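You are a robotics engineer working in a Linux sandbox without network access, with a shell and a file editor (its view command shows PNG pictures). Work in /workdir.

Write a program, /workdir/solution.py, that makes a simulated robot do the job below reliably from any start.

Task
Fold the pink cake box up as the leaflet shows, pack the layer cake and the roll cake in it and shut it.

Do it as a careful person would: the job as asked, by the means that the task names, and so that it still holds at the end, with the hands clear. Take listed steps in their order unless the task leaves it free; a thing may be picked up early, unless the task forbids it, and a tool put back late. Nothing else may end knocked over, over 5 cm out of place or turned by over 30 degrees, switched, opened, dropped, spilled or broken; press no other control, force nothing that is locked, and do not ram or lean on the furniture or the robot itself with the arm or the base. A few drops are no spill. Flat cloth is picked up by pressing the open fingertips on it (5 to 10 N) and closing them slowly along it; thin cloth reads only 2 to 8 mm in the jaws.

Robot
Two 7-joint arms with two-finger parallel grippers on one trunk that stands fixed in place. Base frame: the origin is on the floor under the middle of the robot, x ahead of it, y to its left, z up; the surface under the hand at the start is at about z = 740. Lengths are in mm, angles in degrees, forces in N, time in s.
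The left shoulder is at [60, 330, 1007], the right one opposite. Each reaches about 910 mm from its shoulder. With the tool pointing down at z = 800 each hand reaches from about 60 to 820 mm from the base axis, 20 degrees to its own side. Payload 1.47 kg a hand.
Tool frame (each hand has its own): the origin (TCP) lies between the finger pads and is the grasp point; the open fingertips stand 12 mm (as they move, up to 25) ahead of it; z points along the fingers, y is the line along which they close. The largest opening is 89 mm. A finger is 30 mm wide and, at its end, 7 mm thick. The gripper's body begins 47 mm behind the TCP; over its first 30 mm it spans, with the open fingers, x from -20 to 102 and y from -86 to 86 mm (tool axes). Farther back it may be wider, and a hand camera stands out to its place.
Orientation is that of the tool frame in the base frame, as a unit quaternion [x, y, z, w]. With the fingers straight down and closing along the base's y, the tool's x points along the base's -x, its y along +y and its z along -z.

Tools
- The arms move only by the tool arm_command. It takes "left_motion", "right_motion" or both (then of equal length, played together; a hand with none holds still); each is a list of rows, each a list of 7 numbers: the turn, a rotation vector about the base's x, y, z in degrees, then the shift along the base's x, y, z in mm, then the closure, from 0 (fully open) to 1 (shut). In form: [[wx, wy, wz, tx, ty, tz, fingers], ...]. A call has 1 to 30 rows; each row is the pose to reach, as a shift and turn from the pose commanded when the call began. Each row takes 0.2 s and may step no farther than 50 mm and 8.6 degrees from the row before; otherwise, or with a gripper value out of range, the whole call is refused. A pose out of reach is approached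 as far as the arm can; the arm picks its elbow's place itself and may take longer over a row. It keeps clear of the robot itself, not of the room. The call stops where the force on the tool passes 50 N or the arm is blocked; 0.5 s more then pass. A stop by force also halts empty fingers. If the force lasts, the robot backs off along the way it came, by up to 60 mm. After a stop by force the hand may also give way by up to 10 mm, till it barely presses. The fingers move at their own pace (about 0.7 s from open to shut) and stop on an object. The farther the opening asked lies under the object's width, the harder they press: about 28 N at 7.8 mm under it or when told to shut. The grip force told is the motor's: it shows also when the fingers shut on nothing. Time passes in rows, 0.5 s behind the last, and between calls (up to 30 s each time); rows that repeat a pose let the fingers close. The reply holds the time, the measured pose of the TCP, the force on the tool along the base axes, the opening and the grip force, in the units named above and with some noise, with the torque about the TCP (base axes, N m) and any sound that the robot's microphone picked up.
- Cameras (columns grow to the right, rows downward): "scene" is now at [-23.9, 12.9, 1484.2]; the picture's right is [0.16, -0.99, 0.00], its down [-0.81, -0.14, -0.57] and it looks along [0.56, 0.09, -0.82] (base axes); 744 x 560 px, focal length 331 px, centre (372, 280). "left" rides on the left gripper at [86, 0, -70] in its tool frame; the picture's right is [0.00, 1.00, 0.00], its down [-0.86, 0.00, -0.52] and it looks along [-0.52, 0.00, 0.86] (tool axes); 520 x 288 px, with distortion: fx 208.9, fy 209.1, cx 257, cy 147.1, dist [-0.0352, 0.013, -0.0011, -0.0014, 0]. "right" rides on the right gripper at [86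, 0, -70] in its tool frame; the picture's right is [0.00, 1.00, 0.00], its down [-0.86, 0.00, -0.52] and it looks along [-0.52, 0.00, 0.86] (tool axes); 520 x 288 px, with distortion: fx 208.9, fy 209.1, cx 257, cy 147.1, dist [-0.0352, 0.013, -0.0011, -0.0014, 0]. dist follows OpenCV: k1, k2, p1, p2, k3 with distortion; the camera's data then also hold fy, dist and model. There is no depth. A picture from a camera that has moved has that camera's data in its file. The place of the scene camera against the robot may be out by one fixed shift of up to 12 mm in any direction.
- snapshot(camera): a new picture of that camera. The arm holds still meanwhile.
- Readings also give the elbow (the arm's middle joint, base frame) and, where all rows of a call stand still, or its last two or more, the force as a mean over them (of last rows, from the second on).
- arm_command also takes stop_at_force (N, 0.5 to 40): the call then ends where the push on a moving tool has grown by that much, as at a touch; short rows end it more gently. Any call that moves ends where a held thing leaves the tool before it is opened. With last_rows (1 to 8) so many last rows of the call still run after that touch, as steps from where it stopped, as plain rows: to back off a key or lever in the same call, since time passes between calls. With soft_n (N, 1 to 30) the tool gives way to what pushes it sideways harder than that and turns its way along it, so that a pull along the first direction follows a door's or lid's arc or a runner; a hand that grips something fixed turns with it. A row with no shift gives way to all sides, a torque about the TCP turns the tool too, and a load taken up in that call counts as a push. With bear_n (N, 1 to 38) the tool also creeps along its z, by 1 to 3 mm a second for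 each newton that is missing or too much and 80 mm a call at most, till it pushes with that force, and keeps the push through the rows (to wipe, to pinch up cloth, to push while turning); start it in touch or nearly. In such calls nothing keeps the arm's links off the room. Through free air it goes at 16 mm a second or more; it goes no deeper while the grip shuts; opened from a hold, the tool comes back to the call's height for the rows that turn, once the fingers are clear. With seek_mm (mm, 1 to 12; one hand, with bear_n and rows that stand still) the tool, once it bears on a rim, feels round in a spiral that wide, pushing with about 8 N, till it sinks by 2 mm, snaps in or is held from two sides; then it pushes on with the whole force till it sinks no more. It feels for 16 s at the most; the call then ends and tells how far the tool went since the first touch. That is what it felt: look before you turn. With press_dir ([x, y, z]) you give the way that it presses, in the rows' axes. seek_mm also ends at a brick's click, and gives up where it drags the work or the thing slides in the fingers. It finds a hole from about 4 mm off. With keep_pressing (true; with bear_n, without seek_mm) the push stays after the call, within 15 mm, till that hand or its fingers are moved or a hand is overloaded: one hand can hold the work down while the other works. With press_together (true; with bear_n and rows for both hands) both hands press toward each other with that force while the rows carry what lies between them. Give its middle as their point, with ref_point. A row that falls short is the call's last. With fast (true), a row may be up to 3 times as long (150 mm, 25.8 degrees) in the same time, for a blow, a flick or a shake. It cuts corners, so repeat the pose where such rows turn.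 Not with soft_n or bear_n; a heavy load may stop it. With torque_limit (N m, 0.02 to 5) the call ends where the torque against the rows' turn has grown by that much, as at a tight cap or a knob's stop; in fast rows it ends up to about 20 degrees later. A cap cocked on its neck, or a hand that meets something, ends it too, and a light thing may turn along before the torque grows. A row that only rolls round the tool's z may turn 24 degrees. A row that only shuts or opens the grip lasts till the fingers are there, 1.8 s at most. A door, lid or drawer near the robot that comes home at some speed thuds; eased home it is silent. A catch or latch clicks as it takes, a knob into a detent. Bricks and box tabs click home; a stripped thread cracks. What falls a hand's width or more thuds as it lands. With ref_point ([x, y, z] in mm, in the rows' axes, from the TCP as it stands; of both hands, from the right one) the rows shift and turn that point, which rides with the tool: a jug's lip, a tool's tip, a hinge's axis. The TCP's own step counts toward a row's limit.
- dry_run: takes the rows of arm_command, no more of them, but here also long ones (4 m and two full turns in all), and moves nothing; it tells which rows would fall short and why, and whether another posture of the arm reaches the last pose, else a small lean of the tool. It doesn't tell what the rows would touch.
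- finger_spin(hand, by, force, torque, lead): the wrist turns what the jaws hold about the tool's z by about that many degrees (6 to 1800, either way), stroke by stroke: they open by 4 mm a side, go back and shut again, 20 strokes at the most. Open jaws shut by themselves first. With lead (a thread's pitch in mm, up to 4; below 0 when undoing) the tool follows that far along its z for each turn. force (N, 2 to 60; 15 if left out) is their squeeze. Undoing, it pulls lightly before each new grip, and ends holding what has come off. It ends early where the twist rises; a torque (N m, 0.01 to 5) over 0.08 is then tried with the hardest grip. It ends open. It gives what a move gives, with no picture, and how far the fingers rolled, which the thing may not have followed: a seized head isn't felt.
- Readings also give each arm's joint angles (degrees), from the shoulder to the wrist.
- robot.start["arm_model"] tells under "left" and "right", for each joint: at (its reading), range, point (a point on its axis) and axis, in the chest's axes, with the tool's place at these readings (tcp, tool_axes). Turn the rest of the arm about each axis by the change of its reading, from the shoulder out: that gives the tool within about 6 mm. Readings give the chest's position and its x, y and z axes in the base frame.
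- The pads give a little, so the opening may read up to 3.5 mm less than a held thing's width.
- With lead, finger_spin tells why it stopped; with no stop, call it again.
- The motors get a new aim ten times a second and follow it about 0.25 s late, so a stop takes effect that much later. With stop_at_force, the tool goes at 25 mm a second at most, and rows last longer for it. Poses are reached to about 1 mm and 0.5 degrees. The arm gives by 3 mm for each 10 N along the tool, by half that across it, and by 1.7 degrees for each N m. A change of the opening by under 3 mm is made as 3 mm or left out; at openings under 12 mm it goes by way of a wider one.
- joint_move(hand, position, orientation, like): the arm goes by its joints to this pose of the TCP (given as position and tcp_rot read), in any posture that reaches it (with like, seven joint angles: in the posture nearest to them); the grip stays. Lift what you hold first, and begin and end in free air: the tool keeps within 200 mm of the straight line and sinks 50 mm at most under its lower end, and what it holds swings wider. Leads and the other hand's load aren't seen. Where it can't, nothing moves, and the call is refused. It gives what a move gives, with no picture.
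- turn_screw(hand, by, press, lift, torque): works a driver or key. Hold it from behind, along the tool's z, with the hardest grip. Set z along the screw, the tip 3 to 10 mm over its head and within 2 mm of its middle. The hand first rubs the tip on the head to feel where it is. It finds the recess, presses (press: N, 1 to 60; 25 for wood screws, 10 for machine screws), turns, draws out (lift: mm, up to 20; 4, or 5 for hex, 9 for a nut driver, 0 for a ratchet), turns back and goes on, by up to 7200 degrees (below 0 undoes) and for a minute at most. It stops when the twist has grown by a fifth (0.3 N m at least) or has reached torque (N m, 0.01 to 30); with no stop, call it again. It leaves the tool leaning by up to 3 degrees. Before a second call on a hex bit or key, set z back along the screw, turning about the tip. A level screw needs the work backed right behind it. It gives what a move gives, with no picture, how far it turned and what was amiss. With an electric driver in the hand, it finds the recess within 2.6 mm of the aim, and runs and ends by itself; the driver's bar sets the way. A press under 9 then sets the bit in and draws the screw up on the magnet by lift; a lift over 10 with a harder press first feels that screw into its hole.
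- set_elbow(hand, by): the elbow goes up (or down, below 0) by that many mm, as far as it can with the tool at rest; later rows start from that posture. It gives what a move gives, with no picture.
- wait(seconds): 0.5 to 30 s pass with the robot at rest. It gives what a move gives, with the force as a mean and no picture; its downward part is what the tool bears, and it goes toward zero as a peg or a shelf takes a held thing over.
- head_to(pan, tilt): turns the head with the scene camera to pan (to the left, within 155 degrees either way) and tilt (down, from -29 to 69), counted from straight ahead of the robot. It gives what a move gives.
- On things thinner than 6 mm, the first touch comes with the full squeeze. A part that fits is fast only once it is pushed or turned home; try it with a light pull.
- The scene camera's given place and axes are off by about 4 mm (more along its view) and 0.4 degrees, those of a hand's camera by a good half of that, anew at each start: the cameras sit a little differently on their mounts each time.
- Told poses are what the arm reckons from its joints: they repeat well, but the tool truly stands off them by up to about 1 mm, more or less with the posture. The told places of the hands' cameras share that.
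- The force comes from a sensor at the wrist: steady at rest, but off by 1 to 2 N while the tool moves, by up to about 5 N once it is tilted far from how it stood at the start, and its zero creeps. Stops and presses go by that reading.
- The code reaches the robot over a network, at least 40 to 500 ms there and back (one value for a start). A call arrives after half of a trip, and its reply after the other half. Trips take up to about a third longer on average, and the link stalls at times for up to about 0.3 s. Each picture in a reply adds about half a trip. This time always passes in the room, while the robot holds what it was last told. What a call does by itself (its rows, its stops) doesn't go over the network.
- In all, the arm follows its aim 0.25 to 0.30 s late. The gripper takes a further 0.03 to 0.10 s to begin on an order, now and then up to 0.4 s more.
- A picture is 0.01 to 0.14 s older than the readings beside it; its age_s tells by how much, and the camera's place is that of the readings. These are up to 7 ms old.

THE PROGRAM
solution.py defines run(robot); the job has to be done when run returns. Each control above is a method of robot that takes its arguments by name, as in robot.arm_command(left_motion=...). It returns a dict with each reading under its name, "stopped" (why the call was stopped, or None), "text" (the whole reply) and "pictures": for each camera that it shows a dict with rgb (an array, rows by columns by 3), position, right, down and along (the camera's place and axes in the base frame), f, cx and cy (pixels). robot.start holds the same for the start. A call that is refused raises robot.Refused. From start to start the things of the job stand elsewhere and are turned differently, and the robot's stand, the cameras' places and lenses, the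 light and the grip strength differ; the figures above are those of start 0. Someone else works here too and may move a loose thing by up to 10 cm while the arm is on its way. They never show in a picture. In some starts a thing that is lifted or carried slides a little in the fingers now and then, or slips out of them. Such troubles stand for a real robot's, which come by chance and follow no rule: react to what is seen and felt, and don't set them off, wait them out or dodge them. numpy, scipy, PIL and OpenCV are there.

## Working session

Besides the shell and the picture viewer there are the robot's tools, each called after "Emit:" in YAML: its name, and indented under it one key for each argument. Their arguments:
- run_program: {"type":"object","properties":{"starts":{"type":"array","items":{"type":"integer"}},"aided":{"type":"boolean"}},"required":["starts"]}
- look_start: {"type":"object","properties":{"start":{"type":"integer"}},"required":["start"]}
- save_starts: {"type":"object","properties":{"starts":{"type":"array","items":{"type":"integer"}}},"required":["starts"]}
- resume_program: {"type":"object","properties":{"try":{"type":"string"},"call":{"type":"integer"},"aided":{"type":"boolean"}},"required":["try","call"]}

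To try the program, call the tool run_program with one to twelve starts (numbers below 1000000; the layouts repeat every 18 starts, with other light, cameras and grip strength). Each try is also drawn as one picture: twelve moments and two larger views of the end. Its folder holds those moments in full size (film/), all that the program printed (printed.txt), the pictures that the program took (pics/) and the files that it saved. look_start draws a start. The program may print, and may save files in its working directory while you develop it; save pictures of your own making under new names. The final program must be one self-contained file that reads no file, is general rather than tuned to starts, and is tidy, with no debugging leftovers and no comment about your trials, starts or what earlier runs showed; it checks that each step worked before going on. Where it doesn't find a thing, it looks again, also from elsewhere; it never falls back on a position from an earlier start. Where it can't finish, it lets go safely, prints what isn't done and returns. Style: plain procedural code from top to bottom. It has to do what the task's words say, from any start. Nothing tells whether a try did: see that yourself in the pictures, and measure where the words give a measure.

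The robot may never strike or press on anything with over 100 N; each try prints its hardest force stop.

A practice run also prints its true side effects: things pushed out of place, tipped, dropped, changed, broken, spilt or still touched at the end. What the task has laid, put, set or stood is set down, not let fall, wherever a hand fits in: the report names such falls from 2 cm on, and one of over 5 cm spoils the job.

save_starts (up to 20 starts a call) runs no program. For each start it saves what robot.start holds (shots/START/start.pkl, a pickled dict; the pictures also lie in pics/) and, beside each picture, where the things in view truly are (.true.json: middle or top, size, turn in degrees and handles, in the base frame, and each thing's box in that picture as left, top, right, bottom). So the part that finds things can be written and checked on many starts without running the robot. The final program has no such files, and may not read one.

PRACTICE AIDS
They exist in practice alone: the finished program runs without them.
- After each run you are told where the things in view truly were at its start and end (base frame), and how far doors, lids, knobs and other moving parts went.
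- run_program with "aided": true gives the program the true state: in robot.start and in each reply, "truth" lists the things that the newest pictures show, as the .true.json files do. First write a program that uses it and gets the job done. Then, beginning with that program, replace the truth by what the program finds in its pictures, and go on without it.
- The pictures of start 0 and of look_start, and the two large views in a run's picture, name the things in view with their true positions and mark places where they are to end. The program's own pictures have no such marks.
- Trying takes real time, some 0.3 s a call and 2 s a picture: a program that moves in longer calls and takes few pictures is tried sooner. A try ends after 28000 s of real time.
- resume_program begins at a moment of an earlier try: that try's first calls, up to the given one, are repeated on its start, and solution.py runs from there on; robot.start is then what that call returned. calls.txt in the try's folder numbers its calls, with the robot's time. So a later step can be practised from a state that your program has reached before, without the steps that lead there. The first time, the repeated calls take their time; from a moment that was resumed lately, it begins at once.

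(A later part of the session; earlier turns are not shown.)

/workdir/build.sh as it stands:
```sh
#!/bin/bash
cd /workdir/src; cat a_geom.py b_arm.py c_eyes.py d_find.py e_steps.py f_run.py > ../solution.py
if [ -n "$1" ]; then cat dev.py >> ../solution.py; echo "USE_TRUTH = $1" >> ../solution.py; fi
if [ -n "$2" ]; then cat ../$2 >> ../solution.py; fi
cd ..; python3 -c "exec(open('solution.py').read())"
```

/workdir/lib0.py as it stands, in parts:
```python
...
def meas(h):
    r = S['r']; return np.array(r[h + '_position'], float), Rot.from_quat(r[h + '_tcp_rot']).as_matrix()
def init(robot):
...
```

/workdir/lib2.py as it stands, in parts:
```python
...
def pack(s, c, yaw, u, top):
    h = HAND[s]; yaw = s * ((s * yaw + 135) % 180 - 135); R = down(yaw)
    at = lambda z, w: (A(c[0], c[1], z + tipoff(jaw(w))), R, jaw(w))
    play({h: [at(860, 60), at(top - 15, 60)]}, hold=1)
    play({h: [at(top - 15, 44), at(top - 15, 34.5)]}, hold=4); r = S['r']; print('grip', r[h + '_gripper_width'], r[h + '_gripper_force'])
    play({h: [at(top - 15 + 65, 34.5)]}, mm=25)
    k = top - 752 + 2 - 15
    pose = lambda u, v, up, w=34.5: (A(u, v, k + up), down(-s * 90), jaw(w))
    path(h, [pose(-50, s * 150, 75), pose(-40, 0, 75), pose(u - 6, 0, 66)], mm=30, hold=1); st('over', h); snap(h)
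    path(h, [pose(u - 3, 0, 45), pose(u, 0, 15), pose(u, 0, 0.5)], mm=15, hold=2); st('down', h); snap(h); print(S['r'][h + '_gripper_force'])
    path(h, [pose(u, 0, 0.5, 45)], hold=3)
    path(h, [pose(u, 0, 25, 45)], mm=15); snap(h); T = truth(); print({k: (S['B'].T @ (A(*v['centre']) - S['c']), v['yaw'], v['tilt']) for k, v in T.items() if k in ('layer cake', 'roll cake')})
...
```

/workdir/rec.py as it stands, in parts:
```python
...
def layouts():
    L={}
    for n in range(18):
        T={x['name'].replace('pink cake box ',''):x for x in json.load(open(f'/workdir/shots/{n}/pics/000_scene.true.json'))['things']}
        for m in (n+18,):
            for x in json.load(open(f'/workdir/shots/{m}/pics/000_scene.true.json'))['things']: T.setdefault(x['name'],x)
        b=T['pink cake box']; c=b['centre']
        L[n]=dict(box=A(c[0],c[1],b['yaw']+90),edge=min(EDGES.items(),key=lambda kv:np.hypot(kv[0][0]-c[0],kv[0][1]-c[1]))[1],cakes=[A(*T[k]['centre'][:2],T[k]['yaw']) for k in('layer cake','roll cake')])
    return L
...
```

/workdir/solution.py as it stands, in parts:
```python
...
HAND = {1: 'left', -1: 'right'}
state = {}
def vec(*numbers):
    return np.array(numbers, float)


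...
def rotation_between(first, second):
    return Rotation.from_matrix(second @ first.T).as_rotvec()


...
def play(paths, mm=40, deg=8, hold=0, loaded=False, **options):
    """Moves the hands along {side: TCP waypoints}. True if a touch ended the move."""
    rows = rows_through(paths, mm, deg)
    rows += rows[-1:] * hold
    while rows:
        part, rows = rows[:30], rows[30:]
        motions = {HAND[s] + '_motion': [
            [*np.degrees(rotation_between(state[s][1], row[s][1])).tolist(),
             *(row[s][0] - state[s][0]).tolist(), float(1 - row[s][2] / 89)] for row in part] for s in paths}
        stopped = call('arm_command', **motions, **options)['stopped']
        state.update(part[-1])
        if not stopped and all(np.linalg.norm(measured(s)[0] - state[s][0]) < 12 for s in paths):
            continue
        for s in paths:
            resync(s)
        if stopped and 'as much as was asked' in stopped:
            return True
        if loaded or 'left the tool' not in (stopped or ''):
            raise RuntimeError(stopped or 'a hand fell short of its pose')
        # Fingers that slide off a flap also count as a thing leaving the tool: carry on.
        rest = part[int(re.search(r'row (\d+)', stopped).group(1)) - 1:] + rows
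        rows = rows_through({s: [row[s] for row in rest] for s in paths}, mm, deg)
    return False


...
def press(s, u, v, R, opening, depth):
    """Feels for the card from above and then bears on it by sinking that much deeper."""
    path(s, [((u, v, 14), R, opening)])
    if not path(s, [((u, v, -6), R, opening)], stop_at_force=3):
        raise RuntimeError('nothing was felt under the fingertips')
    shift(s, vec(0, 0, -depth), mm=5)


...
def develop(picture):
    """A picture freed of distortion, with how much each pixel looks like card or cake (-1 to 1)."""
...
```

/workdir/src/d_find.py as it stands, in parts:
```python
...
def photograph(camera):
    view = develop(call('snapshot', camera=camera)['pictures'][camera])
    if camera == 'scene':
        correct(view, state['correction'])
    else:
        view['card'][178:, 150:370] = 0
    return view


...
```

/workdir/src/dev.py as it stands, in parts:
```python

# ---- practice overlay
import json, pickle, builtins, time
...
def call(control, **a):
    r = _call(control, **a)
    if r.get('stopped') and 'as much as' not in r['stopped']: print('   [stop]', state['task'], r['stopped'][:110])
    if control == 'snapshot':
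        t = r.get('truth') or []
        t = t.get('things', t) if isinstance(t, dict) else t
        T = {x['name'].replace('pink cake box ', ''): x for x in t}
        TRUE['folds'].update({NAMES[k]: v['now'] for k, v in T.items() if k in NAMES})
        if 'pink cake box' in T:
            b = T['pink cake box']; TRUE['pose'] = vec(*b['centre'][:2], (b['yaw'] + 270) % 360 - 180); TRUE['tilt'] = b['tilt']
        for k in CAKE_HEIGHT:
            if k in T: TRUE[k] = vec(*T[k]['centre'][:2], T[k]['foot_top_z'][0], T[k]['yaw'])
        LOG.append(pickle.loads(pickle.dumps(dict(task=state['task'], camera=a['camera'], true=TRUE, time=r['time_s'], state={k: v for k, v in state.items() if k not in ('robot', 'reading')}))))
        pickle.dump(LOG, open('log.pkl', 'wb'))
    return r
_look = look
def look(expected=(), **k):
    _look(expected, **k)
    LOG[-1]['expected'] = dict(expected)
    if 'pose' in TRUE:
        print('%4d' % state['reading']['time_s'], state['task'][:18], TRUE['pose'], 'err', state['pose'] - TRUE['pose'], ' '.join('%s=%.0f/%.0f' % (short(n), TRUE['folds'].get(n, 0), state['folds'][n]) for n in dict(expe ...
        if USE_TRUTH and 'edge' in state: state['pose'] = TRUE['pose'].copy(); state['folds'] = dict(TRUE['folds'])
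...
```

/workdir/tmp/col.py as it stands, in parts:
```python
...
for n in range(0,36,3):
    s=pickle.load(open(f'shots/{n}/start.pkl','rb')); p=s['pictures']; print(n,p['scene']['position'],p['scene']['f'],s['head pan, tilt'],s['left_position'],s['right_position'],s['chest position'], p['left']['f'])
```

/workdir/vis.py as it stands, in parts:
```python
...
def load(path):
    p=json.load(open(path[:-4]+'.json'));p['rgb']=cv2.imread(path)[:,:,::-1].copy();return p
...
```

```bash
cd /workdir && python3 - <<'EOF'
s=open('src/d_find.py').read()
s=s.replace("develop(call('snapshot', camera=camera)['pictures'][camera])","develop(state['robot'].snapshot(camera=camera)['pictures'][camera])")
open('src/d_find.py','w').write(s)
s=open('src/dev.py').read()
s=s.replace("""    if control == 'snapshot':
""","""    return r
class Spy:
    def __init__(self, robot): self.robot = robot
    def __getattr__(self, k): return getattr(self.robot, k)
    def snapshot(self, **a):
        r = self.robot.snapshot(**a)
""").replace("time=r['time_s']","time=state['reading']['time_s']").replace("""'wb'))
    return r""","""'wb'))
        return r
_run = run
def run(robot): _run(Spy(robot))""")
open('src/dev.py','w').write(s)
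EOF
cat > stub.py <<'EOF'
"""offline smoke test: kinematic robot, perception stubbed"""
import sys, json, pickle
exec(open('/workdir/solution.py').read().split('# ---- practice')[0])
np.set_printoptions(precision=1, suppress=True, linewidth=200)
n = int(sys.argv[1]) if len(sys.argv) > 1 else 7
st0 = pickle.load(open(f'/workdir/shots/{n}/start.pkl', 'rb'))
T = {x['name']: x for m in (n + 18, n) for x in json.load(open(f'/workdir/shots/{m}/pics/000_scene.true.json'))['things']}
TRACE = []
class Robot:
    class Refused(Exception): pass
    start = st0; t = 0
    def __init__(s): s.p = {h: [vec(*st0[h + '_position']), Rotation.from_quat(st0[h + '_tcp_rot']).as_matrix(), 89] for h in HAND.values()}
    def reply(s, stopped=None):
        r = dict(stopped=stopped, time_s=s.t)
        for h, (p, R, w) in s.p.items(): r.update({h + '_position': p.tolist(), h + '_tcp_rot': Rotation.from_matrix(R).as_quat().tolist(), h + '_gripper_width': 6.4, h + '_gripper_force': 3, h + '_force': [0, 0, 0]})
        return r
    def arm_command(s, **a):
        json.dumps(a); N = 0
        for h in HAND.values():
            rows = a.get(h + '_motion')
            if rows is None: continue
            N = len(rows); assert 1 <= N <= 30
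            p0, R0, _ = s.p[h]; last = s.p[h]
            for r in rows:
                cur = [p0 + r[3:6], Rotation.from_rotvec(np.radians(r[:3])).as_matrix() @ R0, 89 * (1 - r[6])]
                assert 0 <= r[6] <= 1, r; assert np.linalg.norm(cur[0] - last[0]) <= 50; assert np.degrees(np.linalg.norm(rotation_between(last[1], cur[1]))) <= 8.6
                last = cur; TRACE.append((state['task'], h, *cur, state['pose'].copy(), dict(state['folds']), False))
            s.p[h] = last
        s.t += N * 0.2 + 0.8
        return s.reply('as much as was asked' if 'stop_at_force' in a else None)
    def joint_move(s, hand, position, orientation, like):
        json.dumps([position, orientation, like]); s.p[hand][:2] = vec(*position), Rotation.from_quat(orientation).as_matrix(); s.t += 3
        TRACE.append((state['task'], hand, *s.p[hand], state['pose'].copy(), dict(state['folds']), like)); return s.reply()
    def wait(s, seconds): s.t += seconds; return s.reply()
    def __getattr__(s, k): return lambda **a: s.reply()
    def snapshot(s, camera): return dict(pictures={camera: st0['pictures'][camera]})
b = T['pink cake box']; POSE = vec(*b['centre'][:2], b['yaw'] + 90)
def look(expected=(), **k):
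    if 'edge' not in state: state['pose'] = POSE
    state['folds'].update(expected)
_drag = drag
def drag(goal): _drag(goal); state['pose'] = goal.copy()
def survey(): state['edge'] = (301, 399, 276, 350, 407, 293, 353, 333, 279, 244, 287, 250, 284, 287, 347, 259, 353, 353)[n]
def find_cake(name): return state.get('boards', {}).get(name, vec(*T[name]['centre'][:2], 752, T[name]['yaw']))
def cake_in(view, name, guess, *a): return guess.copy()
def holds(*a): pass
_attempt = attempt
def attempt(what, *a, **k):
    _attempt(what, *a, **k)
    if '-v' in sys.argv: print(int(R.t), what, state['pose'])
R = Robot(); run(R); print(R.t, state['pushes'])
EOF
./build.sh True && python3 stub.py 7 -v && for n in 2 3 13; do python3 stub.py $n; done
```

```text
9 measure the blank [517. -22. -35.]
33 push the board off the blank [517. -22. -35.]
44 measure the blank [428. -20.   0.]
87 raise the front wall [428. -20.   0.]
120 lift the lid [335.   0.   0.]
133 move the box off the edge [405.   0.   0.]
184 raise the back wall [405.   0.   0.]
234 fold the left ears [405.   0.   0.]
284 fold the right ears [405.   0.   0.]
297 straighten the front wall [405.   0.   0.]
356 fold the left wall [405.   0.   0.]
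404 fold the right wall [405.   0.   0.]
417 move the box back [440.   0.   0.]
446 fold the tuck flap [440.   0.   0.]
476 fold the left wing [440.   0.   0.]
506 fold the right wing [440.   0.   0.]
521 push the board back [440.   0.   0.]
551 pack the layer cake [440.   0.   0.]
575 pack the roll cake [440.   0.   0.]
625 shut the lid [440.   0.   0.]
The box is folded, packed and shut.
625.6000000000005 [(-1, 'roll cake', array([ 0.5, -0.9,  0. ]), 60)]
The box is folded, packed and shut.
621.2000000000005 [(1, 'layer cake', array([-0.5,  0.8,  0. ]), 100)]
The box is folded, packed and shut.
622.6000000000005 [(1, 'layer cake', array([-0.1,  1. ,  0. ]), 52)]
The box is folded, packed and shut.
620.8000000000006 [(-1, 'roll cake', array([ 0.3, -1. ,  0. ]), 36)]
```

Emit:
run_program:
  starts: [1,9,7]
  aided: true

```text
start 1: the program ran to its end; ended at 73 s after 41 calls; force stops 0; side effects: none; picture: runs/045_start1/film.png
truly, at the start (base frame, mm): pink cake box middle [550.0, -13.0, 741.0], turned -92.0 degrees; layer cake middle [731.0, 365.0, 769.0], turned -19.0 degrees; pink cake box inside top [554.0, -13.0, 742.0], turned -92.0 degrees; roll cake middle [679.0, -310.0, 769.0], turned -159.0 degrees
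truly, at the end (base frame, mm): pink cake box middle [550.0, -13.0, 741.0], turned -92.0 degrees; layer cake middle [731.0, 365.0, 769.0], turned -19.0 degrees; pink cake box inside top [554.0, -13.0, 742.0], turned -92.0 degrees; roll cake middle [679.0, -310.0, 769.0], turned -159.0 degrees; pink cake box right inner wall middle [542.0, -200.0, 741.0], turned to 0.0 degrees (shut 90.0, open 0.0); pink cake box left inner wall middle [557.0, 174.0, 741.0], turned to 0.0 degrees (shut 90.0, open 0.0); pink cake box right wall top middle [544.0, -169.0, 741.0], turned to 0.0 degrees (shut 90.0, open 0.0); red work board middle [679.0, -310.0, 746.0], turned -159.0 degrees; pink cake box left wall top middle [556.0, 143.0, 741.0], turned to 0.0 degrees (shut 90.0, open 0.0); pink cake box right outer wall middle [545.0, -138.0, 741.0], turned to 0.0 degrees (shut 90.0, open 0.0); pink cake box left outer wall middle [555.0, 112.0, 741.0], turned to 0.0 degrees (shut 90.0, open 0.0); pink cake box right back ear middle [636.0, -138.0, 741.0], turned to 0.0 degrees (shut 90.0, open 0.0); pink cake box right front ear middle [454.0, -131.0, 741.0], turned to -0.0 degrees (shut 90.0, open 0.0); black work board middle [731.0, 365.0, 746.0], turned -19.0 degrees; pink cake box left back ear middle [646.0, 105.0, 741.0], turned to 0.0 degrees (shut 90.0, open 0.0); pink cake box left front ear middle [464.0, 112.0, 741.0], turned to -0.0 degrees (shut 90.0, open 0.0)
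truly, parts that move: pink cake box left front ear turns from 90 (shut) to 0 (open) degrees: -0 at the start, -0 to -0 on the way, -0 at the end; pink cake box left inner wall turns from 90 (shut) to 0 (open) degrees: 0 at the start, 0 to 0 on the way, 0 at the end; pink cake box right inner wall turns from 90 (shut) to 0 (open) degrees: 0 at the start, 0 to 0 on the way, 0 at the end; pink cake box right front ear turns from 90 (shut) to 0 (open) degrees: -0 at the start, -0 to -0 on the way, -0 at the end; pink cake box right wall top turns from 90 (shut) to 0 (open) degrees: 0 at the start, 0 to 0 on the way, 0 at the end; pink cake box left back ear turns from 90 (shut) to 0 (open) degrees: 0 at the start, 0 to 0 on the way, 0 at the end; pink cake box left outer wall turns from 90 (shut) to 0 (open) degrees: 0 at the start, 0 to 0 on the way, 0 at the end; pink cake box back wall turns from 90 (shut) to 0 (open) degrees: -0 at the start, -0 to -0 on the way, -0 at the end
   9 find the things [550. -13.  -2.] err [7.2 8.2 0.6] 
      scene layer [731. 365. 752. -19.] err [4.5 9.  0.  1. ]
      scene roll  [ 679. -310.  752. -159.] err [12.  11.1  0.  -0.7]
Trouble while trying to measure the blank: a hand fell short of its pose
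The right hand could not back off freely: a hand fell short of its pose
  28 measure the blank [550. -13.  -2.] err [7.2 8.  0.6] 
Not yet managed to measure the blank
Trouble while trying to measure the blank: a hand fell short of its pose
The right hand could not back off freely: a hand fell short of its pose
  43 measure the blank [550. -13.  -2.] err [7.5 8.  0.6] 
Not yet managed to measure the blank
Trouble while trying to measure the blank: a hand fell short of its pose
The right hand could not back off freely: a hand fell short of its pose
  59 measure the blank [550. -13.  -2.] err [7.1 8.2 0.6] 
Not yet managed to measure the blank
Not done: could not measure the blank (it did not work in 3 tries); the steps after it are left undone.

start 9: the program ran to its end; ended at 69 s after 41 calls; force stops 0; side effects: none; picture: runs/045_start9/film.png
truly, at the start (base frame, mm): pink cake box middle [377.0, 116.0, 741.0], turned -81.0 degrees; layer cake middle [523.0, 374.0, 769.0], turned 102.0 degrees; pink cake box inside top [381.0, 117.0, 742.0], turned -81.0 degrees; roll cake middle [607.0, -270.0, 769.0], turned 150.0 degrees; pink cake box left back ear middle [448.0, 250.0, 741.0], turned to 0.0 degrees (shut 90.0, open 0.0); pink cake box left lid wing middle [544.0, 253.0, 741.0], turned to 0.0 degrees (shut 90.0, open 0.0); pink cake box left wall top middle [353.0, 270.0, 741.0], turned to 0.0 degrees (shut 90.0, open 0.0); black work board middle [523.0, 374.0, 746.0], turned 102.0 degrees; pink cake box left outer wall middle [358.0, 239.0, 741.0], turned to 0.0 degrees (shut 90.0, open 0.0); pink cake box left inner wall middle [348.0, 301.0, 741.0], turned to 0.0 degrees (shut 90.0, open 0.0); pink cake box back wall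 middle [469.0, 130.0, 741.0], turned to -0.0 degrees (shut 90.0, open 0.0); pink cake box lid middle [559.0, 145.0, 741.0], turned to 0.0 degrees (shut 90.0, open 0.0); pink cake box left front ear middle [268.0, 222.0, 741.0], turned to -0.0 degrees (shut 90.0, open 0.0); pink cake box tuck flap middle [646.0, 159.0, 741.0], turned to -0.0 degrees (shut 90.0, open 0.0); pink cake box right inner wall middle [407.0, -69.0, 741.0], turned to 0.0 degrees (shut 90.0, open 0.0); pink cake box right wall top middle [402.0, -38.0, 741.0], turned to 0.0 degrees (shut 90.0, open 0.0)
truly, at the end (base frame, mm): pink cake box middle [377.0, 116.0, 741.0], turned -81.0 degrees; layer cake middle [523.0, 374.0, 769.0], turned 102.0 degrees; pink cake box inside top [381.0, 117.0, 742.0], turned -81.0 degrees; roll cake middle [607.0, -270.0, 769.0], turned 150.0 degrees; pink cake box right inner wall middle [407.0, -69.0, 741.0], turned to 0.0 degrees (shut 90.0, open 0.0); pink cake box left inner wall middle [348.0, 301.0, 741.0], turned to 0.0 degrees (shut 90.0, open 0.0); pink cake box right wall top middle [402.0, -38.0, 741.0], turned to 0.0 degrees (shut 90.0, open 0.0); pink cake box left wall top middle [353.0, 270.0, 741.0], turned to 0.0 degrees (shut 90.0, open 0.0); pink cake box right outer wall middle [397.0, -8.0, 741.0], turned to 0.0 degrees (shut 90.0, open 0.0); pink cake box left outer wall middle [358.0, 239.0, 741.0], turned to 0.0 degrees (shut 90.0, open 0.0); pink cake box right front ear middle [306.0, -18.0, 741.0], turned to -0.0 degrees (shut 90.0, open 0.0); pink cake box right back ear middle [486.0, 10.0, 741.0], turned to 0.0 degrees (shut 90.0, open 0.0); pink cake box left front ear middle [268.0, 222.0, 741.0], turned to -0.0 degrees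 (shut 90.0, open 0.0); pink cake box left back ear middle [448.0, 250.0, 741.0], turned to 0.0 degrees (shut 90.0, open 0.0); black work board middle [523.0, 374.0, 746.0], turned 102.0 degrees; red work board middle [607.0, -270.0, 746.0], turned 150.0 degrees
truly, parts that move: pink cake box left back ear turns from 90 (shut) to 0 (open) degrees: 0 at the start, 0 to 0 on the way, 0 at the end; pink cake box left lid wing turns from 90 (shut) to 0 (open) degrees: 0 at the start, 0 to 0 on the way, 0 at the end; pink cake box left wall top turns from 90 (shut) to 0 (open) degrees: 0 at the start, 0 to 0 on the way, 0 at the end; pink cake box left outer wall turns from 90 (shut) to 0 (open) degrees: 0 at the start, 0 to 0 on the way, 0 at the end; pink cake box left inner wall turns from 90 (shut) to 0 (open) degrees: 0 at the start, 0 to 0 on the way, 0 at the end; pink cake box back wall turns from 90 (shut) to 0 (open) degrees: -0 at the start, -0 to -0 on the way, -0 at the end; pink cake box lid turns from 90 (shut) to 0 (open) degrees: 0 at the start, 0 to 0 on the way, 0 at the end; pink cake box left front ear turns from 90 (shut) to 0 (open) degrees: -0 at the start, -0 to -0 on the way, -0 at the end
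   7 find the things [377. 116.   9.] err [-4.8  3.3  0.2] 
      scene layer [523. 374. 752. 102.] err [-5.  5.  0.  0.]
      scene roll  [ 607. -270.  752.  150.] err [-5.5  4.8  0.   0.9]
Trouble while trying to measure the blank: a hand fell short of its pose
The right hand could not back off freely: a hand fell short of its pose
  26 measure the blank [377. 116.   9.] err [-4.9  3.3  0.3] 
Not yet managed to measure the blank
Trouble while trying to measure the blank: a hand fell short of its pose
The right hand could not back off freely: a hand fell short of its pose
  41 measure the blank [377. 116.   9.] err [-5.   3.3  0.3] 
Not yet managed to measure the blank
Trouble while trying to measure the blank: a hand fell short of its pose
The right hand could not back off freely: a hand fell short of its pose
  56 measure the blank [377. 116.   9.] err [-5.   3.3  0.3] 
Not yet managed to measure the blank
Not done: could not measure the blank (it did not work in 3 tries); the steps after it are left undone.

start 7: the program ran to its end; ended at 106 s after 56 calls; force stops 0; side effects: none; picture: runs/045_start7/film.png
truly, at the start (base frame, mm): pink cake box middle [517.0, -22.0, 741.0], turned -125.0 degrees; layer cake middle [707.0, 318.0, 769.0], turned -7.0 degrees; pink cake box inside top [521.0, -24.0, 742.0], turned -125.0 degrees; roll cake middle [695.0, -264.0, 771.0], turned -152.0 degrees; bread plate middle [520.0, -1050.0, 795.0], turned 0.0 degrees; noodle dough middle [749.0, -1021.0, 799.0], turned 0.0 degrees; dough plate middle [750.0, -1020.0, 795.0], turned 0.0 degrees
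truly, at the end (base frame, mm): pink cake box middle [517.0, -22.0, 741.0], turned -125.0 degrees; layer cake middle [707.0, 318.0, 769.0], turned -7.0 degrees; pink cake box inside top [521.0, -24.0, 742.0], turned -125.0 degrees; roll cake middle [695.0, -264.0, 771.0], turned -152.0 degrees; pink cake box left inner wall middle [624.0, 132.0, 741.0], turned to -0.0 degrees (shut 90.0, open 0.0); pink cake box right inner wall middle [411.0, -176.0, 741.0], turned to -0.0 degrees (shut 90.0, open 0.0); pink cake box left wall top middle [606.0, 107.0, 741.0], turned to -0.0 degrees (shut 90.0, open 0.0); black work board middle [707.0, 318.0, 746.0], turned -7.0 degrees; pink cake box right wall top middle [428.0, -150.0, 741.0], turned to -0.0 degrees (shut 90.0, open 0.0); pink cake box left outer wall middle [589.0, 81.0, 741.0], turned to -0.0 degrees (shut 90.0, open 0.0); pink cake box left front ear middle [512.0, 130.0, 741.0], turned to -0.0 degrees (shut 90.0, open 0.0); pink cake box right outer wall middle [446.0, -125.0, 741.0], turned to 0.1 degrees (shut 90.0, open 0.0); pink cake box left back ear middle [661.0, 26.0, 741.0], turned to -0.0 degrees (shut 90.0, open 0.0); pink cake box right front ear middle [373.0, -70.0, 741.0], turned to 0.0 degrees (shut 90.0, open 0.0); pink cake box right back ear middle [523.0, -174.0, 741.0], turned to 0.0 degrees (shut 90.0, open 0.0); pink cake box left lid wing middle [733.0, -38.0, 741.0], turned to -0.0 degrees (shut 90.0, open 0.0)
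truly, parts that move: pink cake box right inner wall turns from 90 (shut) to 0 (open) degrees: -0 at the start, -0 to -0 on the way, -0 at the end; pink cake box right wall top turns from 90 (shut) to 0 (open) degrees: -0 at the start, -0 to -0 on the way, -0 at the end; pink cake box right back ear turns from 90 (shut) to 0 (open) degrees: 0 at the start, 0 to 0 on the way, 0 at the end; pink cake box right outer wall turns from 90 (shut) to 0 (open) degrees: 0.1 at the start, 0.1 to 0.1 on the way, 0.1 at the end; pink cake box left back ear turns from 90 (shut) to 0 (open) degrees: -0 at the start, -0 to -0 on the way, -0 at the end; pink cake box left outer wall turns from 90 (shut) to 0 (open) degrees: -0 at the start, -0 to -0 on the way, -0 at the end; pink cake box left wall top turns from 90 (shut) to 0 (open) degrees: -0 at the start, -0 to -0 on the way, -0 at the end; pink cake box back wall turns from 90 (shut) to 0 (open) degrees: 0 at the start, 0 to 0 on the way, 0 at the end
   8 find the things [517. -22. -35.] err [-19.8  -2.8   0.5] 
      scene layer [707. 318. 752.  -7.] err [-21.   -7.2   0.    0.8]
      scene roll  [ 695. -264.  752. -152.] err [-24.2   1.5   0.   -1. ]
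Trouble while trying to measure the blank: a hand fell short of its pose
  40 measure the blank [517. -22. -35.] err [-19.8  -2.8   0.5] 
Not yet managed to measure the blank
Trouble while trying to measure the blank: a hand fell short of its pose
  67 measure the blank [517. -22. -35.] err [-19.6  -2.2   0.7] 
Not yet managed to measure the blank
Trouble while trying to measure the blank: a hand fell short of its pose
  94 measure the blank [517. -22. -35.] err [-19.6  -2.2   0.7] 
Not yet managed to measure the blank
Not done: could not measure the blank (it did not work in 3 tries); the steps after it are left undone.
```

```bash
cd /workdir && ls && cat build.sh && wc -l src/*.py && cat src/a_geom.py src/b_arm.py
```

```text
build.sh
chk.py
e1.py
e10.py
e11.py
e12.py
e13.py
e14.py
e15.py
e16.py
e17.py
e2.py
e3.py
e4.py
e5.py
e6.py
e7.py
e8.py
e9.py
kin.py
lib0.py
lib1.py
lib2.py
model.py
mos.py
pics
rec.py
runs
shots
solution.py
src
start0
stub.py
tmp
vis.py
#!/bin/bash
cd /workdir/src; cat a_geom.py b_arm.py c_eyes.py d_find.py e_steps.py f_run.py > ../solution.py
if [ -n "$1" ]; then cat dev.py >> ../solution.py; echo "USE_TRUTH = $1" >> ../solution.py; fi
if [ -n "$2" ]; then cat ../$2 >> ../solution.py; fi
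cd ..; python3 -c "exec(open('solution.py').read())"
   92 src/a_geom.py
  168 src/b_arm.py
   90 src/c_eyes.py
  129 src/d_find.py
   53 src/dev.py
  377 src/e_steps.py
  112 src/f_run.py
 1021 total
"""Folds a roll-end cake box from its flat blank, packs two cakes in it and shuts it.

Places on the box are given in its own frame: u toward the lid, v to the left, h up from
the table, with the origin under the middle of its base. A side s is +1 (left) or -1 (right).
"""
import re

import cv2
import numpy as np
from scipy.spatial.transform import Rotation

TABLE = 740.0
HAND = {1: 'left', -1: 'right'}
state = {}


def vec(*numbers):
    return np.array(numbers, float)


def unit(v):
    return np.asarray(v, float) / np.linalg.norm(v)


def rot(axis, degrees):
    return cv2.Rodrigues(unit(axis) * np.radians(degrees))[0]


def turn(degrees):
    return rot((0, 0, 1), degrees)


def cos_sin(degrees):
    return np.cos(np.radians(degrees)), np.sin(np.radians(degrees))


# ---------------------------------------------------------------- the blank

def both_sides(half):
    return np.vstack([half, half[::-1] * (1, -1)])


def blank_panels():
    """Name: (parent, point on the crease, crease direction, outline in the flat blank)."""
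    panels = {
        'base': (None, None, None, both_sides(vec((-63.6, 95.8), (63.6, 95.8)))),
        'front': ('base', (-63.6, 0), (0, 1),
                  both_sides(vec((-63.6, 93.4), (-121.5, 93.4), (-121.5, 10), (-114, 7), (-111.5, 0)))),
        'back': ('base', (63.6, 0), (0, -1), both_sides(vec((63.6, 93.4), (121.5, 93.4)))),
        'lid': ('back', (121.5, 0), (0, -1), both_sides(vec((121.5, 87.5), (245.7, 87.5)))),
        'tuck': ('lid', (245.7, 0), (0, -1), both_sides(vec((245.7, 84), (280, 84), (293, 77), (299, 62)))),
    }
    ear = vec((65, 93.4), (66, 150), (70, 153.5), (104, 153.5), (118, 128), (120.5, 93.4))
    wing = vec((123, 87.5), (129, 105), (143, 119), (160, 130), (176, 137.5), (224, 137.5), (242, 87.5))
    for s, side in HAND.items():
        for name, parent, v, outline in (
                ('front ear', 'front', 93.4, ear * (-1, 1)),
                ('back ear', 'back', 93.4, ear),
                ('wing', 'lid', 87.5, wing),
                ('outer', 'base', 95.8, vec((-64.5, 95.8), (-64.5, 153.8), (64.5, 153.8), (64.5, 95.8))),
                ('top', side + ' outer', 153.8, vec((-61, 153.8), (-61, 158.6), (61, 158.6), (61, 153.8))),
                ('inner', side + ' top', 158.6, vec((-61, 158.6), (-58.5, 215.5), (58.5, 215.5), (61, 158.6)))):
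            panels[side + ' ' + name] = (parent, (0, s * v), (s, 0), outline * (1, s))
    return panels


PANELS = blank_panels()


def panel_frames(folds):
    """Turn and shift of each panel in the box frame, for these fold angles."""
    frames = {'base': (np.eye(3), vec(0, 0, 1))}
    for name, (parent, point, axis, _) in PANELS.items():
        if parent and folds.get(name):
            R0, t0 = frames[parent]
            R, p = rot((*axis, 0), folds[name]), vec(*point, 0)
            frames[name] = (R0 @ R, t0 + R0 @ (p - R @ p))
        elif parent:
            frames[name] = frames[parent]
    return frames


def on_panel(name, folds, u, v):
    """Where a point of the flat blank lies once folded, and the axes of its panel."""
    R, t = panel_frames(folds)[name]
    return R @ vec(u, v, 0) + t, R


def box_faces(pose, folds):
    """The panels' outlines in the base frame, for a box at pose (x, y, yaw)."""
    B, centre = turn(pose[2]), vec(pose[0], pose[1], TABLE)
    return [PANELS[name][3] @ (B @ R)[:, :2].T + (B @ t + centre) for name, (R, t) in panel_frames(folds).items()]


# ---------------------------------------------------------------- the arms

JOINT_POINTS = vec((0, 0, 0), (0, 0, 0), (0, 0, 293), (52.5, 0, 293), (-25, 0, 635.5), (-25, 0, 635.5), (-101, 0, 732.5))
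JOINT_RANGE = vec((-172, -113, -172, 0, -172, -92, -172), (172, 115, 172, 178, 172, 175, 172))


def call(control, **arguments):
    state['reading'] = getattr(state['robot'], control)(**arguments)
    return state['reading']


def reading(s, name):
    return state['reading'][HAND[s] + '_' + name]


def measured(s):
    return vec(*reading(s, 'position')), Rotation.from_quat(reading(s, 'tcp_rot')).as_matrix()


def resync(s):
    state[s] = (*measured(s), state[s][2])


def tip_ahead(opening):
    """How far the fingertips stand ahead of the TCP."""
    return np.sqrt(55 ** 2 - (opening / 2 - 9) ** 2) - 29.84


def down(yaw=0, pitch=0, roll=0):
    """Tool pointing down with its x toward yaw, then pitched and rolled about its own axes."""
    return turn(yaw) @ np.diag((1., -1, -1)) @ rot((0, 1, 0), pitch) @ rot((1, 0, 0), roll)


def lean(yaw, toward_u=0, toward_v=0):
    """Tool pointing down with its x toward yaw, its body leaning by these angles."""
    slope = np.tan(np.radians((toward_u, toward_v)))
    tilt = np.degrees(np.arctan(np.hypot(*slope)))
    return rot((-slope[1], slope[0], 0), tilt) @ down(yaw) if tilt else down(yaw)


def waypoint(tip, R, opening=0, pose=None):
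    """TCP pose that brings the middle of the fingertips to a place in the box frame."""
    x, y, yaw = state['pose'] if pose is None else pose
    R = turn(yaw) @ R
    return vec(x, y, TABLE) + turn(yaw) @ vec(*tip) - R[:, 2] * tip_ahead(opening), R, opening


def rotation_between(first, second):
    return Rotation.from_matrix(second @ first.T).as_rotvec()


def rows_through(paths, mm, deg):
    """Cuts the hands' paths into rows of at most mm and deg, in step with each other."""
    rows, last = [], {s: state[s] for s in paths}
    for goals in zip(*paths.values()):
        goals = dict(zip(paths, goals))
        turns = {s: rotation_between(last[s][1], goals[s][1]) for s in paths}
        count = int(np.ceil(max(max(np.linalg.norm(goals[s][0] - last[s][0]) / mm,
                                    np.degrees(np.linalg.norm(turns[s])) / deg, 0.5) for s in paths) - 1e-6))
        for t in np.arange(1, count + 1) / count:
            rows.append({s: (last[s][0] + t * (goals[s][0] - last[s][0]),
                             Rotation.from_rotvec(t * turns[s]).as_matrix() @ last[s][1], goals[s][2]) for s in paths})
        last = goals
    return rows


def play(paths, mm=40, deg=8, hold=0, loaded=False, **options):
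    """Moves the hands along {side: TCP waypoints}. True if a touch ended the move."""
    rows = rows_through(paths, mm, deg)
    rows += rows[-1:] * hold
    while rows:
        part, rows = rows[:30], rows[30:]
        motions = {HAND[s] + '_motion': [
            [*np.degrees(rotation_between(state[s][1], row[s][1])).tolist(),
             *(row[s][0] - state[s][0]).tolist(), float(1 - row[s][2] / 89)] for row in part] for s in paths}
        stopped = call('arm_command', **motions, **options)['stopped']
        state.update(part[-1])
        if not stopped and all(np.linalg.norm(measured(s)[0] - state[s][0]) < 12 for s in paths):
            continue
        for s in paths:
            resync(s)
        if stopped and 'as much as was asked' in stopped:
            return True
        if loaded or 'left the tool' not in (stopped or ''):
            raise RuntimeError(stopped or 'a hand fell short of its pose')
        # Fingers that slide off a flap also count as a thing leaving the tool: carry on.
        rest = part[int(re.search(r'row (\d+)', stopped).group(1)) - 1:] + rows
        rows = rows_through({s: [row[s] for row in rest] for s in paths}, mm, deg)
    return False


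def path(s, poses, **options):
    """Moves one hand along (fingertips, tool axes[, opening]) poses in the box frame."""
    return play({s: [waypoint(*pose) for pose in poses]}, **options)


def shift(s, offset, opening=None, **options):
    position, R = measured(s)
    return play({s: [(position + offset, R, state[s][2] if opening is None else opening)]}, **options)


def forward(s, angles):
    """The TCP's pose and the joints' points and axes for these joint angles."""
    R, t, points, axes = np.eye(3), vec(60, 330 * s, 1007), [], []
    for i, point in enumerate(JOINT_POINTS):
        axis = vec(0, 1, 0) if i % 2 else vec(0, 0, -s)
        points.append(R @ point + t)
        axes.append(R @ axis)
        step = rot(axis, angles[i])
        t, R = R @ (point - step @ point) + t, R @ step
    return R @ vec(-101, 0, 882.3) + t, R @ np.diag((-1., -1, 1)), np.array(points), np.array(axes)


def posture(s, position, R):
    """Elbow-up joint angles for a pose, as far from the twisting joints' limits as can be."""
    found = []
    for wrist in (0, 110, -110):
        angles = vec(-s * np.degrees(np.arctan2(position[1] - 330 * s, position[0] - 60)), 10, 0, 110, 0, 60, wrist)
        for n in range(80):
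            tcp, axes_now, points, axes = forward(s, angles)
            error = np.r_[(position - tcp) / 300, rotation_between(axes_now, R)]
            J = np.vstack([np.cross(axes, tcp - points).T / 300, axes.T])
            inverse = J.T @ np.linalg.inv(J @ J.T + 1e-3 * np.eye(6))
            relax = -np.radians(angles) * vec(0, 0, 0.2, 0, 0.06, 0, 0.02) * (n < 70)
            step = inverse @ (error - J @ relax) + relax
            angles = np.clip(angles + np.degrees(step / max(1, np.abs(step).max() / 0.4)), *JOINT_RANGE)
        found.append((3e4 * np.linalg.norm(error) + np.abs(angles) @ vec(0, 0, 1, 0, 0.5, 0, 0.3), angles.tolist()))
    return min(found)[1]


def swing(s, goal):
    """Goes through free air by the joints, which also brings the arm into a good posture."""
    position, R, _ = goal
    call('joint_move', hand=HAND[s], position=position.tolist(),
         orientation=Rotation.from_matrix(R).as_quat().tolist(), like=posture(s, position, R))
    resync(s)


def park_pose(s):
    return (-20, s * 250, 170), down(), 0


def park(*sides):
    play({s: [waypoint(*park_pose(s))] for s in sides})


def press(s, u, v, R, opening, depth):
    """Feels for the card from above and then bears on it by sinking that much deeper."""
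    path(s, [((u, v, 14), R, opening)])
    if not path(s, [((u, v, -6), R, opening)], stop_at_force=3):
        raise RuntimeError('nothing was felt under the fingertips')
    shift(s, vec(0, 0, -depth), mm=5)


def retreat():
    """Lets go of whatever the hands hold and takes them out of the way."""
    for s in HAND:
        resync(s)
        try:
            shift(s, vec(0, 0, 0), max(45, min(state[s][2] + 12, 89)), hold=4)
            shift(s, -70 * measured(s)[1][:, 2], mm=20)
            shift(s, vec(0, 0, max(0, TABLE + 270 - measured(s)[0][2])), 0)
        except (RuntimeError, state['robot'].Refused) as trouble:
            print('The', HAND[s], 'hand could not back off freely:', trouble)
    for s in sorted(HAND, key=lambda s: -s * measured(s)[0][1]):
        swing(s, waypoint((0, s * 280, 230), down()))
```

```bash
cd /workdir && cat src/c_eyes.py src/d_find.py
```

```text
# ---------------------------------------------------------------- seeing

FINE = 3


def develop(picture):
    """A picture freed of distortion, with how much each pixel looks like card or cake (-1 to 1)."""
    K = vec((picture['f'], 0, picture['cx']), (0, picture.get('fy', picture['f']), picture['cy']), (0, 0, 1))
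    rgb = cv2.undistort(picture['rgb'], K, vec(*picture.get('dist', (0, 0, 0, 0, 0))))
    light = np.log(cv2.GaussianBlur(rgb.astype(np.float32), (0, 0), 0.8) + 4)
    red, blue = light[..., 0] - light[..., 1], light[..., 2] - light[..., 1]
    likeness = {
        'card': [(blue + 0.13) / 0.2, (red - 0.13) / 0.13, (0.55 - red + blue) / 0.2, (0.68 - red) / 0.15],
        'wood': [(-0.16 - blue) / 0.12, (red - 0.05) / 0.1],
        'layer cake': [(red + blue - 0.78) / 0.25, (blue - 0.04) / 0.1],
        'roll cake': [(-0.02 - red) / 0.12, (-0.25 - blue) / 0.15]}
    view = {name: np.clip(np.min(tests, axis=0), -1, 1) for name, tests in likeness.items()}
    view.update(K=K, eye=vec(*picture['position']), light=light[..., 1],
                axes=np.column_stack([picture['right'], picture['down'], picture['along']]))
    return view


def project(view, points):
    local = (points - view['eye']) @ view['axes']
    return (local[..., :2] / np.maximum(local[..., 2:], 10)) @ view['K'][:2, :2] + view['K'][:2, 2]


def sample(view, thing, points):
    pixels = project(view, points).astype(np.float32)
    return cv2.remap(view[thing], pixels[..., 0], pixels[..., 1], cv2.INTER_LINEAR, borderValue=0)


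def cover_counter(view, thing, faces):
    """A function that sums the likeness under the silhouette of faces near the given ones."""
    pixels = project(view, np.vstack(faces))
    size = view[thing].shape[::-1]
    low = np.clip(pixels.min(0) - 45, 0, np.subtract(size, 2)).astype(int)
    high = np.clip(pixels.max(0) + 45, low + 2, size).astype(int)
    patch = cv2.resize(view[thing][low[1]:high[1], low[0]:high[0]], None, fx=FINE, fy=FINE)
    ends = np.cumsum([len(face) for face in faces])[:-1]

    def cover(faces):
        corners = (project(view, np.vstack(faces)) - low + 0.5) * FINE - 0.5
        mask = np.zeros(patch.shape, np.uint8)
        for outline in np.split(np.int32(np.round(np.clip(corners, -2e4, 2e4) * 16)), ends):
            cv2.fillPoly(mask, [outline], 1, shift=4)
        count = cv2.countNonZero(mask)
        return cv2.mean(patch, mask)[0] * count / FINE ** 2, count / FINE ** 2
    return cover


def climb(worth, start, steps, halvings=5):
    """Pattern search for the highest worth, along single and paired directions."""
    best, top = vec(*start), worth(vec(*start))
    single = np.diag(vec(*steps))
    paired = [single[i] + s * single[j] for i in range(min(3, len(best))) for j in range(i + 1, len(best)) for s in (1, -1)]
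    for scale in 0.5 ** np.arange(halvings + 1):
        for sweep in range(12):
            before = top
            for direction in list(single) + (paired if sweep else []):
                for sign in (scale, -scale):
                    while (value := worth(best + sign * direction)) > top:
                        best, top = best + sign * direction, value
            if sweep and top - before < 0.5:
                break
    return best


def fit(views, thing, shape, start, steps, pull=0):
    """Fits shape(numbers) to the views; also tells how well its silhouette is filled (-1 to 1)."""
    counters = [cover_counter(view, thing, shape(vec(*start))) for view in views]

    def worth(numbers):
        faces = shape(numbers)
        return sum(cover(faces)[0] for cover in counters) - np.sum(pull * np.abs(numbers - start))
    best = climb(worth, start, steps)
    filled, area = np.sum([cover(shape(best)) for cover in counters], axis=0)
    return best, filled / max(area, 1)


def search(view, thing, spots, guess, span, swing_by):
    """The (x, y, yaw) near a guess at which most of these spots have the thing's colour."""
    shifts = np.mgrid[-span[0]:span[0] + 1:8, -span[1]:span[1] + 1:8, 0:1].reshape(3, -1).T + vec(*guess[:2], 0)
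    found = []
    for yaw in guess[2] + np.arange(-swing_by, swing_by + 1, 6):
        worth = sample(view, thing, shifts[:, None] + spots @ turn(yaw).T).sum(1)
        found.append((worth.max(), *shifts[worth.argmax(), :2], yaw))
    return vec(*max(found)[1:])


# ---------------------------------------------------------------- finding things

CAKE_HEIGHT = {'layer cake': 34, 'roll cake': 35}
CAKE_SIZE, BOARD_SIZE, BOARD_HEIGHT = vec(140, 42), vec(180, 100), 12


def photograph(camera):
    view = develop(state['robot'].snapshot(camera=camera)['pictures'][camera])
    if camera == 'scene':
        correct(view, state['correction'])
    else:
        view['card'][178:, 150:370] = 0
    return view


def correct(view, correction):
    view['eye'], view['axes'] = view['eye'] + correction[:3], turn(correction[3]) @ view['axes']
    return view


def card_spots(folds):
    return np.vstack([face + k * (face.mean(0) - face) for face in box_faces((0, 0, 0), folds) for k in (0.15, 0.5)])


def look(expected=(), span=120, swing_by=30):
    """Updates the box's pose, and the folds that are expected to have changed."""
    expected = dict(expected)
    folds, names = {**state['folds'], **expected}, list(expected)

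    def shape(numbers):
        return box_faces(numbers[:3], {**folds, **dict(zip(names, numbers[3:]))})
    for _ in range(2):
        view = photograph('scene')
        start = np.r_[search(view, 'card', card_spots(folds), state['pose'], (span, span), swing_by), list(expected.values())]
        numbers, filled = fit([view], 'card', shape, start, [6, 6, 2] + [16] * len(names), vec(0, 0, 0, *[0.2] * len(names)))
        if filled > 0.45:
            state['pose'], state['folds'] = numbers[:3], {**folds, **dict(zip(names, numbers[3:]))}
            return
        retreat()
        span, swing_by = 280, 90
    raise RuntimeError('the box is not to be seen')


def survey():
    """Measures the flat blank and the table's edge with a hand camera, and corrects the scene camera by it.

    Two views from opposite sides cancel the errors of the hand camera's mount.
    """
    poses, edges = [], []
    for s in (1, -1):
        path(-1, [((70, s * 110, 290), down(90 * s))], hold=2)
        view = photograph('right')
        start = search(view, 'card', card_spots({}), state['pose'], (120, 120), 30)
        poses.append(fit([view], 'card', lambda pose: box_faces(pose, {}), start, (6, 6, 2))[0])
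        xs, ys = np.arange(start[0] - 350, start[0] - 20), np.arange(-280, 280, 4) + start[1]
        wood = sample(view, 'wood', np.stack(np.broadcast_arrays(xs[:, None], ys, TABLE), -1)).mean(1)
        edges.append(xs[np.argmax(np.convolve(wood, [1] * 12 + [-1] * 12, 'same')[12:-12]) + 12] - 0.5)
    park(-1)
    if np.linalg.norm(poses[0] - poses[1]) > 20 or abs(edges[0] - edges[1]) > 20:
        raise RuntimeError('the two views of the blank disagree')
    state['pose'], state['edge'], state['correction'] = np.mean(poses, 0), np.mean(edges), np.zeros(4)
    view, faces = photograph('scene'), box_faces(state['pose'], {})
    cover = cover_counter(view, 'card', faces)

    def worth(c):
        return cover([(face - view['eye'] - c[:3]) @ turn(c[3]) + view['eye'] for face in faces])[0] - 0.2 * abs(c[2])
    state['correction'] = climb(worth, np.zeros(4), (4, 4, 4, 0.3))


def cake_faces(name, place):
    """The coloured faces of a cake at (x, y, height of its underside, yaw)."""
    if name == 'layer cake':
        section = vec((-21, 31), (-21, 34), (21, 34), (21, 31))
    else:
        section = vec(*[(21 * c, 17.5 + 17.5 * n) for c, n in map(cos_sin, range(0, 360, 30))])
    ends = [np.c_[np.full(len(section), end), section] @ turn(place[3]).T + place[:3] for end in (-70, 70)]
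    return ends + [vec(ends[0][i - 1], ends[0][i], ends[1][i], ends[1][i - 1]) for i in range(len(section))]


def cake_in(view, name, guess, span, rise=0):
    """Where the view shows the cake near the guess, or None. With rise, its height is fitted too."""
    spots = np.mgrid[-60:61:20, -12:13:12, 0:1].reshape(3, -1).T + vec(0, 0, guess[2] + CAKE_HEIGHT[name] - 3)
    x, y, yaw = search(view, name, spots, guess[[0, 1, 3]], span, 90)
    place, filled = fit([view], name, lambda p: cake_faces(name, p), (x, y, guess[2], yaw), (4, 4, rise, 3))
    return place if filled > 0.5 else None


def find_cake(name):
    """Looks over the whole table with the scene camera, then with the hands' cameras."""
    guess = vec(600, 0, TABLE + BOARD_HEIGHT, 0)
    place = cake_in(photograph('scene'), name, guess, (350, 650))
    for s in HAND:
        if place is None:
            play({s: [(vec(520, s * 400, 1080), down(0, 25), 0)]}, hold=2)
            place = cake_in(photograph(HAND[s]), name, guess, (350, 650))
    if place is None:
        raise RuntimeError('the %s is not to be seen' % name)
    return place


def gap(points, place, size):
    """Least distance from the points to a rectangle at (x, y, height, yaw); below 0 inside it."""
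    out = np.abs((points[:, :2] - place[:2]) @ turn(place[3])[:2, :2]) - size / 2
    return np.min(np.linalg.norm(np.maximum(out, 0), axis=1) + np.minimum(out.max(1), 0))


def area(u_from, u_to, v_from, v_to):
    return np.mgrid[u_from:u_to:30j, v_from:v_to:50j].reshape(2, -1).T


BLANK = np.vstack([np.linspace(panel[3][i - 1], panel[3][i], 12) for panel in PANELS.values() for i in range(len(panel[3]))])


def placed(points, pose):
    return points @ turn(pose[2])[:2, :2].T + pose[:2]


def room(pose, card=BLANK, hands=BLANK):
    """How far the card keeps from the boards, and the hands' low reach from the cakes on them."""
    return min(min(gap(placed(card, pose), board, BOARD_SIZE), gap(placed(hands, pose), board, CAKE_SIZE))
               for board in state['boards'].values())


def roomy_pose(x, liked_y, card=BLANK, hands=BLANK):
    """A square pose at this x with room to work in, near the liked y."""
    return max((vec(x, y, 0) for y in range(-200, 201, 5)),
               key=lambda pose: min(room(pose, card, hands), 22) - 0.03 * abs(pose[1] - liked_y))
```

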